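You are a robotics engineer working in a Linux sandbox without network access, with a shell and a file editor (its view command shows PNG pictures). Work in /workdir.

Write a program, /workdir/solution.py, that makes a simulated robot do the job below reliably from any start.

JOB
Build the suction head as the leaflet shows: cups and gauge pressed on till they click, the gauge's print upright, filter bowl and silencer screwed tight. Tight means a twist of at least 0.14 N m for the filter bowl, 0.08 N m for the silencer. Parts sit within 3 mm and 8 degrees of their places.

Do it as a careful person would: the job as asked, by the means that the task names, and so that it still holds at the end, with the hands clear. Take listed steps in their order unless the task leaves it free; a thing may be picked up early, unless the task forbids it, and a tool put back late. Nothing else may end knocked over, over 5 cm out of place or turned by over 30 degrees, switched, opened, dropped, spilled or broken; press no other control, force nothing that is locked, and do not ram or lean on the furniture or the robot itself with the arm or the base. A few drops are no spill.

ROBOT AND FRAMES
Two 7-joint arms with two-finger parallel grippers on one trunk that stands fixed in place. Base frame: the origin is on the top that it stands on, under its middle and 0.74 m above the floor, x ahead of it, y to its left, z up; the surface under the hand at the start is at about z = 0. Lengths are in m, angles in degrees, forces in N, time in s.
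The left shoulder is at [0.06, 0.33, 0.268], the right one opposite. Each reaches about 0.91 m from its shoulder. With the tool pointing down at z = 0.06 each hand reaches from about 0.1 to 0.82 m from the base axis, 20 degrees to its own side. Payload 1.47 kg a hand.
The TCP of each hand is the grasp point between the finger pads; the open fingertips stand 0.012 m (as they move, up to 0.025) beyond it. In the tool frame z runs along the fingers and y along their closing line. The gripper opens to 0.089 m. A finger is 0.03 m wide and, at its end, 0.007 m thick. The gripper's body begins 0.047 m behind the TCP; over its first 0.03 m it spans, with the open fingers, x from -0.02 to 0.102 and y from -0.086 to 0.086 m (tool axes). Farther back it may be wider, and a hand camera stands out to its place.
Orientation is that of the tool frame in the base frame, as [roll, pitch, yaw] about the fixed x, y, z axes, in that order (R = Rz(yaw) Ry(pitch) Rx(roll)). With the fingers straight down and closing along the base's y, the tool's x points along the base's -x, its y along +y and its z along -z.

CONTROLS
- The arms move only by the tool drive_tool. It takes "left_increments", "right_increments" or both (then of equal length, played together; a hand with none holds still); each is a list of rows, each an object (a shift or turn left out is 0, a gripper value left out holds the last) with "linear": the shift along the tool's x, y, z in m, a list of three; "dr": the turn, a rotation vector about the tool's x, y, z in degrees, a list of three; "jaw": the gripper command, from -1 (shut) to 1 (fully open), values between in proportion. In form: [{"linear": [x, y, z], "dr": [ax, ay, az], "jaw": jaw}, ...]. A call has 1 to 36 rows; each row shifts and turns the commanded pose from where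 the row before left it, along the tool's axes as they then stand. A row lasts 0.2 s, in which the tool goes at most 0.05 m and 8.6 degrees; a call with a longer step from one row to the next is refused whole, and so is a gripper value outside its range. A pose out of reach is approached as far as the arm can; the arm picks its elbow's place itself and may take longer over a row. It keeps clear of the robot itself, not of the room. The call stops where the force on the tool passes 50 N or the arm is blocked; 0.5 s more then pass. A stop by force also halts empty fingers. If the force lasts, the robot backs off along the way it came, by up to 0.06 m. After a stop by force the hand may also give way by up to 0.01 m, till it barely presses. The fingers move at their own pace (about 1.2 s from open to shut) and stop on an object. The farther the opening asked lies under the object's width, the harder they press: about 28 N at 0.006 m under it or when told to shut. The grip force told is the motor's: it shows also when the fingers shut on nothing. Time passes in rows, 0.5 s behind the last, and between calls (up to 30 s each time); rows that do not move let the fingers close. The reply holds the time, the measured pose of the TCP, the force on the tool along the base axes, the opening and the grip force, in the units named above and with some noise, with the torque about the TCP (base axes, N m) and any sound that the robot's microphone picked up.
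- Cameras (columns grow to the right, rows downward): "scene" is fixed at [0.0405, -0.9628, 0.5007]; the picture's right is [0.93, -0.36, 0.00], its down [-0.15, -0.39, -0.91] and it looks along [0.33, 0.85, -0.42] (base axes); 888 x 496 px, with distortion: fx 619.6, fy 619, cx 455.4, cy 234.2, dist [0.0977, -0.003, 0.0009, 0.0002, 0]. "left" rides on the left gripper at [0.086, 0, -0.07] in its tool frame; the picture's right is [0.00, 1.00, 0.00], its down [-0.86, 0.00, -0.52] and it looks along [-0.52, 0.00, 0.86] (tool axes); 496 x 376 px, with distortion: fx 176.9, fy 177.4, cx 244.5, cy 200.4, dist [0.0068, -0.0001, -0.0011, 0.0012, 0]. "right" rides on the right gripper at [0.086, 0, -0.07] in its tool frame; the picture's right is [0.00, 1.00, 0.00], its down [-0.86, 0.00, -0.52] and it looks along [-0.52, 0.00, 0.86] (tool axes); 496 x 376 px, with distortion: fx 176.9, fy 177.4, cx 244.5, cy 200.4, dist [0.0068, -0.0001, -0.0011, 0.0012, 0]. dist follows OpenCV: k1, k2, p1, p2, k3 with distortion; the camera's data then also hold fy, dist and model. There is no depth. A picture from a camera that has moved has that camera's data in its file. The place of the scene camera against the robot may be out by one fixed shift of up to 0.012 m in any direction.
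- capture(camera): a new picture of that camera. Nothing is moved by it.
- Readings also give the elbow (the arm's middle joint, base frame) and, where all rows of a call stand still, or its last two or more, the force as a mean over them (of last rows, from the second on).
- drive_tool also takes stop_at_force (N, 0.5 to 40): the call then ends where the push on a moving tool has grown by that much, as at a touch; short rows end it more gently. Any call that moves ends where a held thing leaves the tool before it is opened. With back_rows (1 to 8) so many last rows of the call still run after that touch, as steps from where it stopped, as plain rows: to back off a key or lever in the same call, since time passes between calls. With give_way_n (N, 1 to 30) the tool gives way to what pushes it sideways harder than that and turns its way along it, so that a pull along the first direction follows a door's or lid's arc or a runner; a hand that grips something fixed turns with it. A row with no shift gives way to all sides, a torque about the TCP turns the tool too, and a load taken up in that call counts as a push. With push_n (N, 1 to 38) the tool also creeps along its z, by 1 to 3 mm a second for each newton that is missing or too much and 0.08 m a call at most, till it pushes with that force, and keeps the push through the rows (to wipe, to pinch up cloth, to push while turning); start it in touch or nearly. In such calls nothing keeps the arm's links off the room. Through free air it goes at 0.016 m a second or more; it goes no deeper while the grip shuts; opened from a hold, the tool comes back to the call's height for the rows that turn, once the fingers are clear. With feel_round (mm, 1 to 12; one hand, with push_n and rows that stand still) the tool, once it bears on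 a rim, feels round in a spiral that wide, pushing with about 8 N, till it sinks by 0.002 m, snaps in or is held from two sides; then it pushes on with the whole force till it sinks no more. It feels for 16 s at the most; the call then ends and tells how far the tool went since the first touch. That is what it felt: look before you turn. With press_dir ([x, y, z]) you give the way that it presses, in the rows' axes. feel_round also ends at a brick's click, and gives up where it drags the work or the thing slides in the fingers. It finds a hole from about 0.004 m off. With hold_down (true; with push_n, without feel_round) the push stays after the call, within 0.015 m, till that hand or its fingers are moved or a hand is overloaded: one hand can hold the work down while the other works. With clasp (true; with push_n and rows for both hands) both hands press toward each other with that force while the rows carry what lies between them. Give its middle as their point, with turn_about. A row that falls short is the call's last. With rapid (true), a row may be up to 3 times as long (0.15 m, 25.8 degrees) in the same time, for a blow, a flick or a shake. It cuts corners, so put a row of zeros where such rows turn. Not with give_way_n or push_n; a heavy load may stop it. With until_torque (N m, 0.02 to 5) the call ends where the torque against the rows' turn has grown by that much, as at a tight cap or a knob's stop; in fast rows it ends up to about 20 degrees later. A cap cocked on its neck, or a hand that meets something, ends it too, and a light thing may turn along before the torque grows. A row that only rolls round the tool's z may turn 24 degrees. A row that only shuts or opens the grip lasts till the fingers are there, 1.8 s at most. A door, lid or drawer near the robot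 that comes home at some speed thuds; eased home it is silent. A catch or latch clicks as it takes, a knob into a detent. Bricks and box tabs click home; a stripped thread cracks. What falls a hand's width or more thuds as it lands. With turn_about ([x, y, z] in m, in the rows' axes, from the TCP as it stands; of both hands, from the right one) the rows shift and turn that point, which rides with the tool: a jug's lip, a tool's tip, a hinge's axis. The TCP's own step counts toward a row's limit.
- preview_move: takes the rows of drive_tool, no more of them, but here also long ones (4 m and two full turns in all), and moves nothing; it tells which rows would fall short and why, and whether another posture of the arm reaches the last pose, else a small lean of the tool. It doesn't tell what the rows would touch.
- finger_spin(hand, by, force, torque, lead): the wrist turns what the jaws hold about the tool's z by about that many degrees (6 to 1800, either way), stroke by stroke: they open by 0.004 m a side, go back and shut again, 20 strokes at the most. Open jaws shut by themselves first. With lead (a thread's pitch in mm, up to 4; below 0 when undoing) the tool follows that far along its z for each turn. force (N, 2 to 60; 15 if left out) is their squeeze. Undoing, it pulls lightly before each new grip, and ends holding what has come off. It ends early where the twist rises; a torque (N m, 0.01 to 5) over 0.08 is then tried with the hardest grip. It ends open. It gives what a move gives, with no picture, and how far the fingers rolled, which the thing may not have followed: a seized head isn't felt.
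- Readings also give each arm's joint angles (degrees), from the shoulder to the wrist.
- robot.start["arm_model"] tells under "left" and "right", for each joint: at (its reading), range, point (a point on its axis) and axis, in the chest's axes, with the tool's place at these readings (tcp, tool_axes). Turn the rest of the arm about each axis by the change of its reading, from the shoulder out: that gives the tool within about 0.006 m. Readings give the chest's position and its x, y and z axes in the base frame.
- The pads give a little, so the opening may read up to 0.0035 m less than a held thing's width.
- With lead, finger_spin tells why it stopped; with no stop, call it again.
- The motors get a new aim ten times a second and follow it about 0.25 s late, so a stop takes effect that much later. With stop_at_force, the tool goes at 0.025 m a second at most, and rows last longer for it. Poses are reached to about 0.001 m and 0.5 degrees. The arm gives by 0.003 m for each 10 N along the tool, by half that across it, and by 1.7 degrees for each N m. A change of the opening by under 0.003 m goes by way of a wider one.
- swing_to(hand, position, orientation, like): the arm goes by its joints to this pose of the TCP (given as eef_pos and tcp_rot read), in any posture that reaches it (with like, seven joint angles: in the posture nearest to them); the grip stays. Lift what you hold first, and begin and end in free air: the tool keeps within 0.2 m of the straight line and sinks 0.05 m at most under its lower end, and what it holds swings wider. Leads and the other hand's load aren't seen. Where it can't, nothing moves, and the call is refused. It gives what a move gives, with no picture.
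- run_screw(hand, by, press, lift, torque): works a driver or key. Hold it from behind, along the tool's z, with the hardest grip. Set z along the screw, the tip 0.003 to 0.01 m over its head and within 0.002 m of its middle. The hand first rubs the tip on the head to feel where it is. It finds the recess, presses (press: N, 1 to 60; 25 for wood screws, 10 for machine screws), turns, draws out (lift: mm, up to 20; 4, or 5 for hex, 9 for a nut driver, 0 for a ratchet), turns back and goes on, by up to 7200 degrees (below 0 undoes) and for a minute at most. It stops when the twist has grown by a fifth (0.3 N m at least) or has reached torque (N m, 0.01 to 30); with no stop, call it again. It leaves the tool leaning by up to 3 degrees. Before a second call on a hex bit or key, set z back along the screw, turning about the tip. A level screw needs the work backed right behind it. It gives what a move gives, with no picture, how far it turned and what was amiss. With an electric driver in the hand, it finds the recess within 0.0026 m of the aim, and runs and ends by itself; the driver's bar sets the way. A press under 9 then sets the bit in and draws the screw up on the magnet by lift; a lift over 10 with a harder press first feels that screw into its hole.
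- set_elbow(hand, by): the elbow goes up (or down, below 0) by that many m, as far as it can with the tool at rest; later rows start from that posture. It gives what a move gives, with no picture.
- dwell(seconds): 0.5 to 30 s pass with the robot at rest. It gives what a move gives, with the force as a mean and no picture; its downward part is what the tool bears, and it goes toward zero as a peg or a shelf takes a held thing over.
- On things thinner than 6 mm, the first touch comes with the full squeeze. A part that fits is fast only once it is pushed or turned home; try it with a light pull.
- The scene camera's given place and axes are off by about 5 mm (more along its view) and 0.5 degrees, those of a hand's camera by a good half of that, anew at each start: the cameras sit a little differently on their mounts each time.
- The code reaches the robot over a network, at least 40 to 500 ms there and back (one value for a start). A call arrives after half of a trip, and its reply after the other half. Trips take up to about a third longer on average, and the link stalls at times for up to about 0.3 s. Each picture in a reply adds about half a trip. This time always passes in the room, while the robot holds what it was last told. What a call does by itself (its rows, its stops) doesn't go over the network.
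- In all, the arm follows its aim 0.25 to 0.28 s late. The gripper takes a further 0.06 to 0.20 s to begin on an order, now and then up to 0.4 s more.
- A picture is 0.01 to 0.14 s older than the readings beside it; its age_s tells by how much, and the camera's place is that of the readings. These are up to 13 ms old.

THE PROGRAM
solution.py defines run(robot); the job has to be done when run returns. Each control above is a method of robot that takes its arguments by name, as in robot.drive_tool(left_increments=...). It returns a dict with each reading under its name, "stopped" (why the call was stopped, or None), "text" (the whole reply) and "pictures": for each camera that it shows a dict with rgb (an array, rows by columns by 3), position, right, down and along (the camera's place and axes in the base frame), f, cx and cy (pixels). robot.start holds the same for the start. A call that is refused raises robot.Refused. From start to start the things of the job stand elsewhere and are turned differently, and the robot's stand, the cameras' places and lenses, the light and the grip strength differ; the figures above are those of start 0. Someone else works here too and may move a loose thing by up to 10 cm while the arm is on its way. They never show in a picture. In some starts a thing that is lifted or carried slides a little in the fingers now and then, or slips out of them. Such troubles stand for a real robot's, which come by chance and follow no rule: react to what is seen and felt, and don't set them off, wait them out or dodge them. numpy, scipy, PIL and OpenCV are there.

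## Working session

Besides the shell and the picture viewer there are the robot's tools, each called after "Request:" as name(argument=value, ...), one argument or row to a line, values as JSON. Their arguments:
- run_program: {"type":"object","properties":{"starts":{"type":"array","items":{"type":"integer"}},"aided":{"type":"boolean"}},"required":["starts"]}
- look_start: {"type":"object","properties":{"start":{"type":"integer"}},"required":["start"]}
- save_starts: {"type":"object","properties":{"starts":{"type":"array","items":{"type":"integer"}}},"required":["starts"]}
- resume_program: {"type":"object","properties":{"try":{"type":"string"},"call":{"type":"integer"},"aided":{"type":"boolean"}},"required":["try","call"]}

Start 0 reads:
clock: 0.0
left_eef_pos: [0.418, 0.1988, 0.2961]
left_tcp_rot: [-180.0, 0.0, 180.0]
left_contact_force: [-0.5, 0.2, 0.1]
left_ft_torque: [0.03, 0.02, -0.03]
left_width: 0.0888
left_grip_force: 0.1
left_joint angles: [38.5, -19.7, -15.7, 124.7, -5.5, 74.4, -154.8]
left_elbow: [0.028, 0.3731, 0.5597]
right_eef_pos: [0.4276, -0.1768, 0.2727]
right_tcp_rot: [180.0, 0.0, 180.0]
right_contact_force: [-0.1, -0.3, -0.2]
right_ft_torque: [-0.03, -0.01, -0.01]
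right_width: 0.0886
right_grip_force: 0.1
right_joint angles: [82.1, -25.9, -50.6, 124.5, -20.6, 73.7, -139.5]
right_elbow: [0.0869, -0.4375, 0.5463]
chest position: [0.0002, -0.0001, 0.2681]
chest axes: [[1.0, 0.0004, 0.0], [-0.0004, 1.0, 0.0], [0.0, 0.0, 1.0]]
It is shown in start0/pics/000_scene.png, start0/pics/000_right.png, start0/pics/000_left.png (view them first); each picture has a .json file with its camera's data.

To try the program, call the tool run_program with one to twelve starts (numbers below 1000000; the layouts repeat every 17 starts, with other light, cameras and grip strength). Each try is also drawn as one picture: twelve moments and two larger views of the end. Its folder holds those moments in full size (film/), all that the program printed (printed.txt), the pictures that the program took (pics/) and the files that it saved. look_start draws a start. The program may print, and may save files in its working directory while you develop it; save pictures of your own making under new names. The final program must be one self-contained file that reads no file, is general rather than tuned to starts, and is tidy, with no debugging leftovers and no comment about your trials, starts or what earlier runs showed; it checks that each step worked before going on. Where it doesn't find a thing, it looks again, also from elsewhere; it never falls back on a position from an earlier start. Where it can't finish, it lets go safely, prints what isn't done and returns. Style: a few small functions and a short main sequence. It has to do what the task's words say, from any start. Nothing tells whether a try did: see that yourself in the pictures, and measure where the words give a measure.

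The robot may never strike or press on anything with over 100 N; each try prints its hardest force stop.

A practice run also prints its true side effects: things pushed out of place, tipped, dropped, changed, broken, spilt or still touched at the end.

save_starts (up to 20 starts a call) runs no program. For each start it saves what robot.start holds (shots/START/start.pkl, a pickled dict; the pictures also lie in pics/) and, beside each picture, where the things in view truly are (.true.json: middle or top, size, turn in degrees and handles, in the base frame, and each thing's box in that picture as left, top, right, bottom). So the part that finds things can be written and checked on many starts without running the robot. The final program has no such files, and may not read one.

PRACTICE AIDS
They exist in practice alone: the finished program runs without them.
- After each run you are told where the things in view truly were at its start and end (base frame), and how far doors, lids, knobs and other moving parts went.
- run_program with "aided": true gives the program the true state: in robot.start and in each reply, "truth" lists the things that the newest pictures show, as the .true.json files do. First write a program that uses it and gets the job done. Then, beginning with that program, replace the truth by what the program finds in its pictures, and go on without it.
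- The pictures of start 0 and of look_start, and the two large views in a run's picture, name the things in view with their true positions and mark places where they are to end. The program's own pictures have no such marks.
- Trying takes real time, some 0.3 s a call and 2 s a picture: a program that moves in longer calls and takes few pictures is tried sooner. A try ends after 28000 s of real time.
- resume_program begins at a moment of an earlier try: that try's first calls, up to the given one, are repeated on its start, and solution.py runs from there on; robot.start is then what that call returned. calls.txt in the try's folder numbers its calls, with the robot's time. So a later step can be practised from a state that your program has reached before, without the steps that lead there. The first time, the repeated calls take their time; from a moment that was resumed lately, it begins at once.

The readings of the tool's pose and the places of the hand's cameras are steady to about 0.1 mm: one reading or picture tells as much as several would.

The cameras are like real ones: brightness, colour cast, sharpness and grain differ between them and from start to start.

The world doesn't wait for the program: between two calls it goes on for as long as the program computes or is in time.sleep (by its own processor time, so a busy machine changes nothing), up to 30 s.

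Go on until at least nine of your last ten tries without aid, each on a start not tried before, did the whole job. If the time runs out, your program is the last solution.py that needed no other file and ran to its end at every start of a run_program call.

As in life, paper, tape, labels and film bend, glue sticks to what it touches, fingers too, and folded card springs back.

```bash
cd /workdir; ls -laR . | head -50; for f in start0/pics/*.json; do echo $f; cat $f; echo; done; nproc; free -g; python3 -c "import cv2, scipy, numpy, sys; print(sys.version, cv2.__version__, scipy.__version__, numpy.__version__)"
```

```text
.:
total 16
drwxr-xr-x  4 agent agent 4096 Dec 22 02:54 .
drwxr-xr-x 22 root  root  4096 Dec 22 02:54 ..
drwxr-xr-x  2 agent agent 4096 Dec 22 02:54 pics
drwxr-xr-x  3 agent agent 4096 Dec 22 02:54 start0

./pics:
total 8
drwxr-xr-x 2 agent agent 4096 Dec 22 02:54 .
drwxr-xr-x 4 agent agent 4096 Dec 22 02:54 ..

./start0:
total 12
drwxr-xr-x 3 agent agent 4096 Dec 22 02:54 .
drwxr-xr-x 4 agent agent 4096 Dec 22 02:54 ..
drwxr-xr-x 2 agent agent 4096 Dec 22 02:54 pics

./start0/pics:
total 1052
drwxr-xr-x 2 agent agent   4096 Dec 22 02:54 .
drwxr-xr-x 3 agent agent   4096 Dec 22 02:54 ..
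-rw-r--r-- 1 agent agent    272 Jan  1  1970 000_left.json
-rw-r--r-- 1 agent agent 251418 Jan  1  1970 000_left.png
-rw-r--r-- 1 agent agent    275 Jan  1  1970 000_right.json
-rw-r--r-- 1 agent agent 250185 Jan  1  1970 000_right.png
-rw-r--r-- 1 agent agent    275 Jan  1  1970 000_scene.json
-rw-r--r-- 1 agent agent 546588 Jan  1  1970 000_scene.png
start0/pics/000_left.json
{"position": [0.3322, 0.1987, 0.3656], "right": [-0.0015, 1.0, 0.0009], "down": [0.856, 0.0008, 0.5169], "along": [0.5169, 0.0014, -0.856], "f": 176.9, "cx": 244.5, "cy": 200.4, "fy": 177.4, "dist": [0.0068, -0.0001, -0.0011, 0.0012, 0], "model": "radial", "age_s": 0.049}
start0/pics/000_right.json
{"position": [0.3411, -0.1772, 0.3432], "right": [-0.0016, 1.0, 0.0006], "down": [0.8558, 0.0011, 0.5173], "along": [0.5173, 0.0014, -0.8558], "f": 176.9, "cx": 244.5, "cy": 200.4, "fy": 177.4, "dist": [0.0068, -0.0001, -0.0011, 0.0012, 0], "model": "radial", "age_s": 0.047}
start0/pics/000_scene.json
{"position": [0.0405, -0.9628, 0.5007], "right": [0.9318, -0.3628, 0.0], "down": [-0.152, -0.3903, -0.9081], "along": [0.3295, 0.8462, -0.4188], "f": 619.6, "cx": 455.4, "cy": 234.2, "fy": 619.0, "dist": [0.0977, -0.003, 0.0009, 0.0002, 0], "model": "radial", "age_s": 0.071}
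2
               total        used        free      shared  buff/cache   available
Mem:               3           0           3           0           0           3
Swap:              0           0           0
3.13.15 (main, Aug  5 2026, 12:25:43) [GCC 15.3.0] 4.12.0 1.16.1 2.3.5
```

View /workdir/start0/pics/000_scene.png

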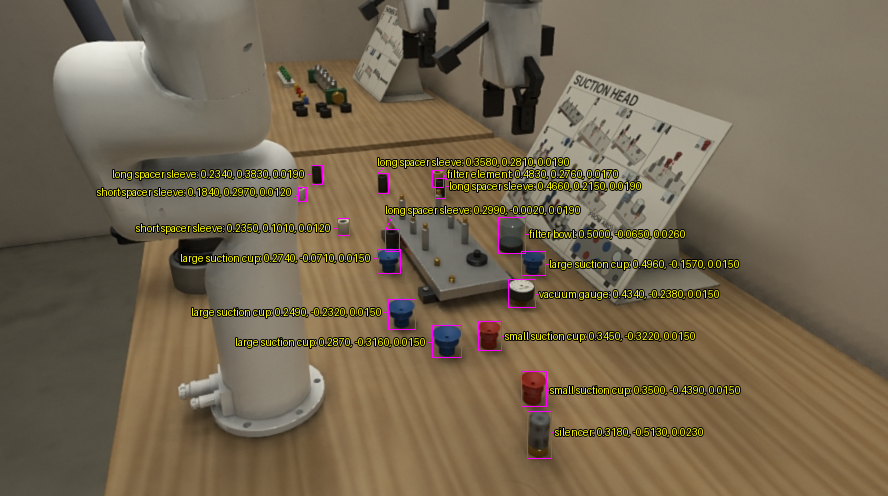

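View /workdir/start0/pics/000_right.png

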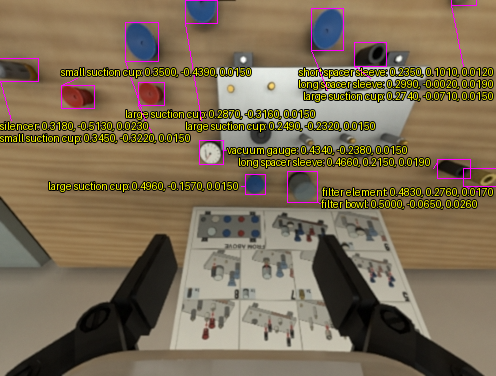

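View /workdir/start0/pics/000_left.png

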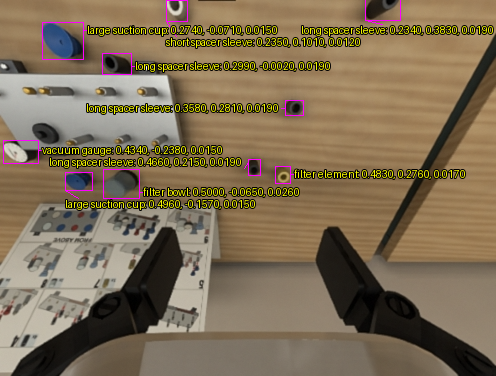

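Request:
save_starts(
  starts=[0,1,2,3,4,5,6,7,8,9,10,11,12,13,14,15,16],
)

```text
shots/0: start.pkl, pics/000_scene.true.json, pics/000_right.true.json, pics/000_left.true.json
shots/1: start.pkl, pics/000_scene.true.json, pics/000_right.true.json, pics/000_left.true.json
shots/2: start.pkl, pics/000_scene.true.json, pics/000_right.true.json, pics/000_left.true.json
shots/3: start.pkl, pics/000_scene.true.json, pics/000_right.true.json, pics/000_left.true.json
shots/4: start.pkl, pics/000_scene.true.json, pics/000_right.true.json, pics/000_left.true.json
shots/5: start.pkl, pics/000_scene.true.json, pics/000_right.true.json, pics/000_left.true.json
shots/6: start.pkl, pics/000_scene.true.json, pics/000_right.true.json, pics/000_left.true.json
shots/7: start.pkl, pics/000_scene.true.json, pics/000_right.true.json, pics/000_left.true.json
shots/8: start.pkl, pics/000_scene.true.json, pics/000_right.true.json, pics/000_left.true.json
shots/9: start.pkl, pics/000_scene.true.json, pics/000_right.true.json, pics/000_left.true.json
shots/10: start.pkl, pics/000_scene.true.json, pics/000_right.true.json, pics/000_left.true.json
shots/11: start.pkl, pics/000_scene.true.json, pics/000_right.true.json, pics/000_left.true.json
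shots/12: start.pkl, pics/000_scene.true.json, pics/000_right.true.json, pics/000_left.true.json
shots/13: start.pkl, pics/000_scene.true.json, pics/000_right.true.json, pics/000_left.true.json
shots/14: start.pkl, pics/000_scene.true.json, pics/000_right.true.json, pics/000_left.true.json
shots/15: start.pkl, pics/000_scene.true.json, pics/000_right.true.json, pics/000_left.true.json
shots/16: start.pkl, pics/000_scene.true.json, pics/000_right.true.json, pics/000_left.true.json
```

```bash
cd /workdir; ls -R shots/0; cat shots/0/pics/000_scene.true.json; echo; python3 -c "
import pickle
s=pickle.load(open('shots/0/start.pkl','rb'))
for k,v in s.items():
    if k=='pictures':
        for c,p in v.items(): print(c,{a:(b if a!='rgb' else b.shape) for a,b in p.items()})
    else: print(k,':',v)
"
```

```text
shots/0:
pics
start.pkl

shots/0/pics:
000_left.json
000_left.png
000_left.true.json
000_right.json
000_right.png
000_right.true.json
000_scene.json
000_scene.png
000_scene.true.json
{"time_s": 0.0, "things": [{"name": "long spacer sleeve", "centre": [0.234, 0.383, 0.019], "size": [0.02, 0.02, 0.037], "yaw": 68.0, "tilt": 0, "foot_top_z": [0.0, 0.037], "box": [311, 165, 322, 184]}, {"name": "long spacer sleeve", "centre": [0.466, 0.215, 0.019], "size": [0.02, 0.02, 0.037], "yaw": -138.0, "tilt": 0, "foot_top_z": [0.0, 0.037], "box": [435, 178, 445, 198]}, {"name": "short spacer sleeve", "centre": [0.184, 0.297, 0.012], "size": [0.02, 0.02, 0.023], "yaw": 101.0, "tilt": 0, "foot_top_z": [0.0, 0.023], "box": [298, 187, 306, 201]}, {"name": "short spacer sleeve", "centre": [0.235, 0.101, 0.012], "size": [0.02, 0.02, 0.023], "yaw": 17.0, "tilt": 0, "foot_top_z": [0.0, 0.023], "box": [337, 218, 349, 235]}, {"name": "long spacer sleeve", "centre": [0.358, 0.281, 0.019], "size":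 [0.02, 0.02, 0.037], "yaw": -35.0, "tilt": 0, "foot_top_z": [0.0, 0.037], "box": [377, 173, 388, 193]}, {"name": "long spacer sleeve", "centre": [0.299, -0.002, 0.019], "size": [0.02, 0.02, 0.037], "yaw": 129.0, "tilt": 0, "foot_top_z": [0.0, 0.037], "box": [385, 229, 399, 251]}, {"name": "filter element", "centre": [0.483, 0.276, 0.017], "size": [0.022, 0.022, 0.033], "yaw": 138.0, "tilt": 0, "foot_top_z": [0.0, 0.033], "box": [432, 170, 443, 187]}, {"name": "large suction cup", "centre": [0.287, -0.316, 0.015], "size": [0.037, 0.037, 0.03], "yaw": -86.0, "tilt": 0, "foot_top_z": [0.0, 0.03], "box": [432, 325, 461, 357]}, {"name": "large suction cup", "centre": [0.496, -0.157, 0.015], "size": [0.037, 0.037, 0.03], "yaw": -52.0, "tilt": 0, "foot_top_z": [0.0, 0.03], "box": [521, 251, 545, 275]}, {"name": "large suction cup", "centre": [0.274, -0.071, 0.015], "size": [0.037, 0.037, 0.03], "yaw": -24.0, "tilt": 0, "foot_top_z": [0.0, 0.03], "box": [377, 249, 400, 273]}, {"name": "large suction cup", "centre": [0.249, -0.232, 0.015], "size": [0.037, 0.037, 0.03], "yaw": -40.0, "tilt": 0, "foot_top_z": [0.0, 0.03], "box": [388, 299, 415, 329]}, {"name": "small suction cup", "centre": [0.345, -0.322, 0.015], "size": [0.029, 0.029, 0.03], "yaw": 99.0, "tilt": 0, "foot_top_z": [0.0, 0.03], "box": [478, 321, 501, 350]}, {"name": "small suction cup", "centre": [0.35, -0.439, 0.015], "size": [0.029, 0.029, 0.03], "yaw": 74.0, "tilt": 0, "foot_top_z": [0.0, 0.03], "box": [521, 371, 546, 406]}, {"name": "filter bowl", "centre": [0.5, -0.065, 0.026], "size": [0.042, 0.042, 0.052], "yaw": -110.0, "tilt": 0, "foot_top_z": [0.0, 0.053], "box": [498, 217, 525, 253]}, {"name": "silencer", "centre": [0.318, -0.513, 0.023], "size": [0.022, 0.022, 0.046], "yaw": -50.0, "tilt": 0, "foot_top_z":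 [0.0, 0.046], "box": [527, 411, 551, 458]}, {"name": "vacuum gauge", "centre": [0.434, -0.238, 0.015], "size": [0.039, 0.039, 0.03], "yaw": -1.0, "tilt": 0, "foot_top_z": [0.0, 0.03], "box": [508, 279, 535, 307]}]}
stopped : None
text : clock: 0.0
left_eef_pos: [0.418, 0.1988, 0.2961]
left_tcp_rot: [-180.0, 0.0, 180.0]
left_contact_force: [-0.5, 0.2, 0.1]
left_ft_torque: [0.03, 0.02, -0.03]
left_width: 0.0888
left_grip_force: 0.1
left_joint angles: [38.5, -19.7, -15.7, 124.7, -5.5, 74.4, -154.8]
left_elbow: [0.028, 0.3731, 0.5597]
right_eef_pos: [0.4276, -0.1768, 0.2727]
right_tcp_rot: [180.0, 0.0, 180.0]
right_contact_force: [-0.1, -0.3, -0.2]
right_ft_torque: [-0.03, -0.01, -0.01]
right_width: 0.0886
right_grip_force: 0.1
right_joint angles: [82.1, -25.9, -50.6, 124.5, -20.6, 73.7, -139.5]
right_elbow: [0.0869, -0.4375, 0.5463]
chest position: [0.0002, -0.0001, 0.2681]
chest axes: [[1.0, 0.0004, 0.0], [-0.0004, 1.0, 0.0], [0.0, 0.0, 1.0]]
clock : 0.0
left_eef_pos : [0.418, 0.1988, 0.2961]
left_tcp_rot : [-180.0, 0.0, 180.0]
left_contact_force : [-0.5, 0.2, 0.1]
left_ft_torque : [0.03, 0.02, -0.03]
left_width : 0.0888
left_grip_force : 0.1
left_joint angles : [38.5, -19.7, -15.7, 124.7, -5.5, 74.4, -154.8]
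left_elbow : [0.028, 0.3731, 0.5597]
right_eef_pos : [0.4276, -0.1768, 0.2727]
right_tcp_rot : [180.0, 0.0, 180.0]
right_contact_force : [-0.1, -0.3, -0.2]
right_ft_torque : [-0.03, -0.01, -0.01]
right_width : 0.0886
right_grip_force : 0.1
right_joint angles : [82.1, -25.9, -50.6, 124.5, -20.6, 73.7, -139.5]
right_elbow : [0.0869, -0.4375, 0.5463]
chest position : [0.0002, -0.0001, 0.2681]
chest axes : [[1.0, 0.0004, 0.0], [-0.0004, 1.0, 0.0], [0.0, 0.0, 1.0]]
scene {'position': array([ 0.0405, -0.9628,  0.5007]), 'right': array([ 0.9318, -0.3628,  0.    ]), 'down': array([-0.152 , -0.3903, -0.9081]), 'along': array([ 0.3295,  0.8462, -0.4188]), 'f': 619.6, 'cx': 455.4, 'cy': 234.2, 'fy': 619.0, 'dist': array([ 0.0977, -0.003 ,  0.0009,  0.0002,  0.    ]), 'model': 'radial', 'age_s': 0.071, 'rgb': (496, 888, 3)}
right {'position': array([ 0.3411, -0.1772,  0.3432]), 'right': array([-1.6e-03,  1.0e+00,  6.0e-04]), 'down': array([0.8558, 0.0011, 0.5173]), 'along': array([ 0.5173,  0.0014, -0.8558]), 'f': 176.9, 'cx': 244.5, 'cy': 200.4, 'fy': 177.4, 'dist': array([ 0.0068, -0.0001, -0.0011,  0.0012,  0.    ]), 'model': 'radial', 'age_s': 0.047, 'rgb': (376, 496, 3)}
left {'position': array([0.3322, 0.1987, 0.3656]), 'right': array([-1.5e-03,  1.0e+00,  9.0e-04]), 'down': array([8.560e-01, 8.000e-04, 5.169e-01]), 'along': array([ 0.5169,  0.0014, -0.856 ]), 'f': 176.9, 'cx': 244.5, 'cy': 200.4, 'fy': 177.4, 'dist': array([ 0.0068, -0.0001, -0.0011,  0.0012,  0.    ]), 'model': 'radial', 'age_s': 0.049, 'rgb': (376, 496, 3)}
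arm_model : {'left': {'at': [38.51, -19.74, -15.73, 124.75, -5.46, 74.38, -154.85], 'range': [[-175.0, 175.0], [-116.0, 118.0], [-175.0, 175.0], [-3.0, 181.0], [-175.0, 175.0], [-95.0, 178.0], [-175.0, 175.0]], 'point': [[0.06, 0.33, 0.0], [0.06, 0.33, 0.0], [-0.0174, 0.3916, 0.2758], [0.0287, 0.3731, 0.2929], [0.3492, 0.2309, 0.2749], [0.3492, 0.2309, 0.2749], [0.418, 0.1986, 0.1779]], 'axis': [[0.0, 0.0, -1.0], [0.6226, 0.7825, 0.0], [0.2643, -0.2103, -0.9412], [0.3996, 0.9121, -0.0916], [-0.8719, 0.409, 0.2693], [0.4247, 0.9053, 0.0], [0.0, -0.0001, 1.0]], 'slides': [False, False, False, False, False, False, False], 'tcp': [0.418, 0.1986, 0.0281], 'tool_axes': [[-1.0, -0.0004, 0.0], [-0.0004, 1.0, 0.0001], [0.0, 0.0001, -1.0]]}, 'right': {'at': [82.08, -25.91, -50.58, 124.49, -20.6, 73.69, -139.49], 'range': [[-175.0, 175.0], [-116.0, 118.0], [-175.0, 175.0], [-3.0, 181.0], [-175.0, 175.0], [-95.0, 178.0], [-175.0, 175.0]], 'point': [[0.06, -0.33, 0.0], [0.06, -0.33, 0.0], [0.0424, -0.4568, 0.2636], [0.0867, -0.4327, 0.2782], [0.3697, -0.2266, 0.2517], [0.3697, -0.2266, 0.2517], [0.4275, -0.1772, 0.1547]], 'axis': [[0.0, 0.0, 1.0], [-0.9905, 0.1377, 0.0], [-0.0602, -0.4328, 0.8995], [-0.5333, 0.7757, 0.3375], [0.7295, 0.6237, -0.2807], [-0.6498, 0.7601, -0.0001], [0.0003, 0.0, -1.0]], 'slides': [False, False, False, False, False, False, False], 'tcp': [0.4276, -0.1772, 0.0049], 'tool_axes': [[-1.0, -0.0004, -0.0003], [-0.0004, 1.0, 0.0], [0.0003, 0.0, -1.0]]}}
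```

View /workdir/shots/0/pics/000_scene.png

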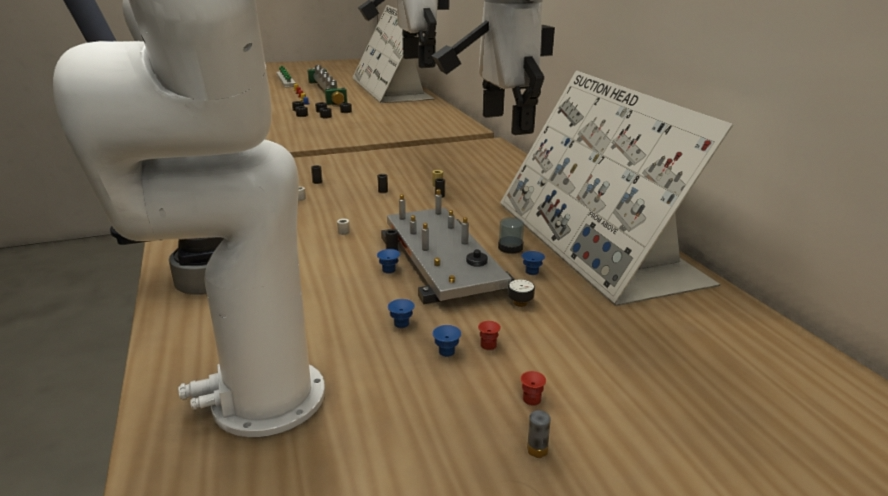

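```bash
cd /workdir; mkdir -p dev view; python3 -c "
import cv2, numpy as np
ims=[cv2.imread(f'shots/{i}/pics/000_scene.png') for i in range(17)]
print([i.shape for i in ims])
for k in range(3):
    sel=ims[1+k*6:1+k*6+6]
    while len(sel)<6: sel.append(ims[0])
    cv2.imwrite(f'view/scenes{k}.png',np.vstack([np.hstack(sel[j:j+2]) for j in (0,2,4)]))
im=ims[0][60:320,490:750]
cv2.imwrite('view/leaf.png',cv2.resize(im,None,fx=5,fy=5,interpolation=cv2.INTER_CUBIC))
"
```

```text
[(496, 888, 3), (496, 888, 3), (496, 888, 3), (496, 888, 3), (496, 888, 3), (496, 888, 3), (496, 888, 3), (496, 888, 3), (496, 888, 3), (496, 888, 3), (496, 888, 3), (496, 888, 3), (496, 888, 3), (496, 888, 3), (496, 888, 3), (496, 888, 3), (496, 888, 3)]
```

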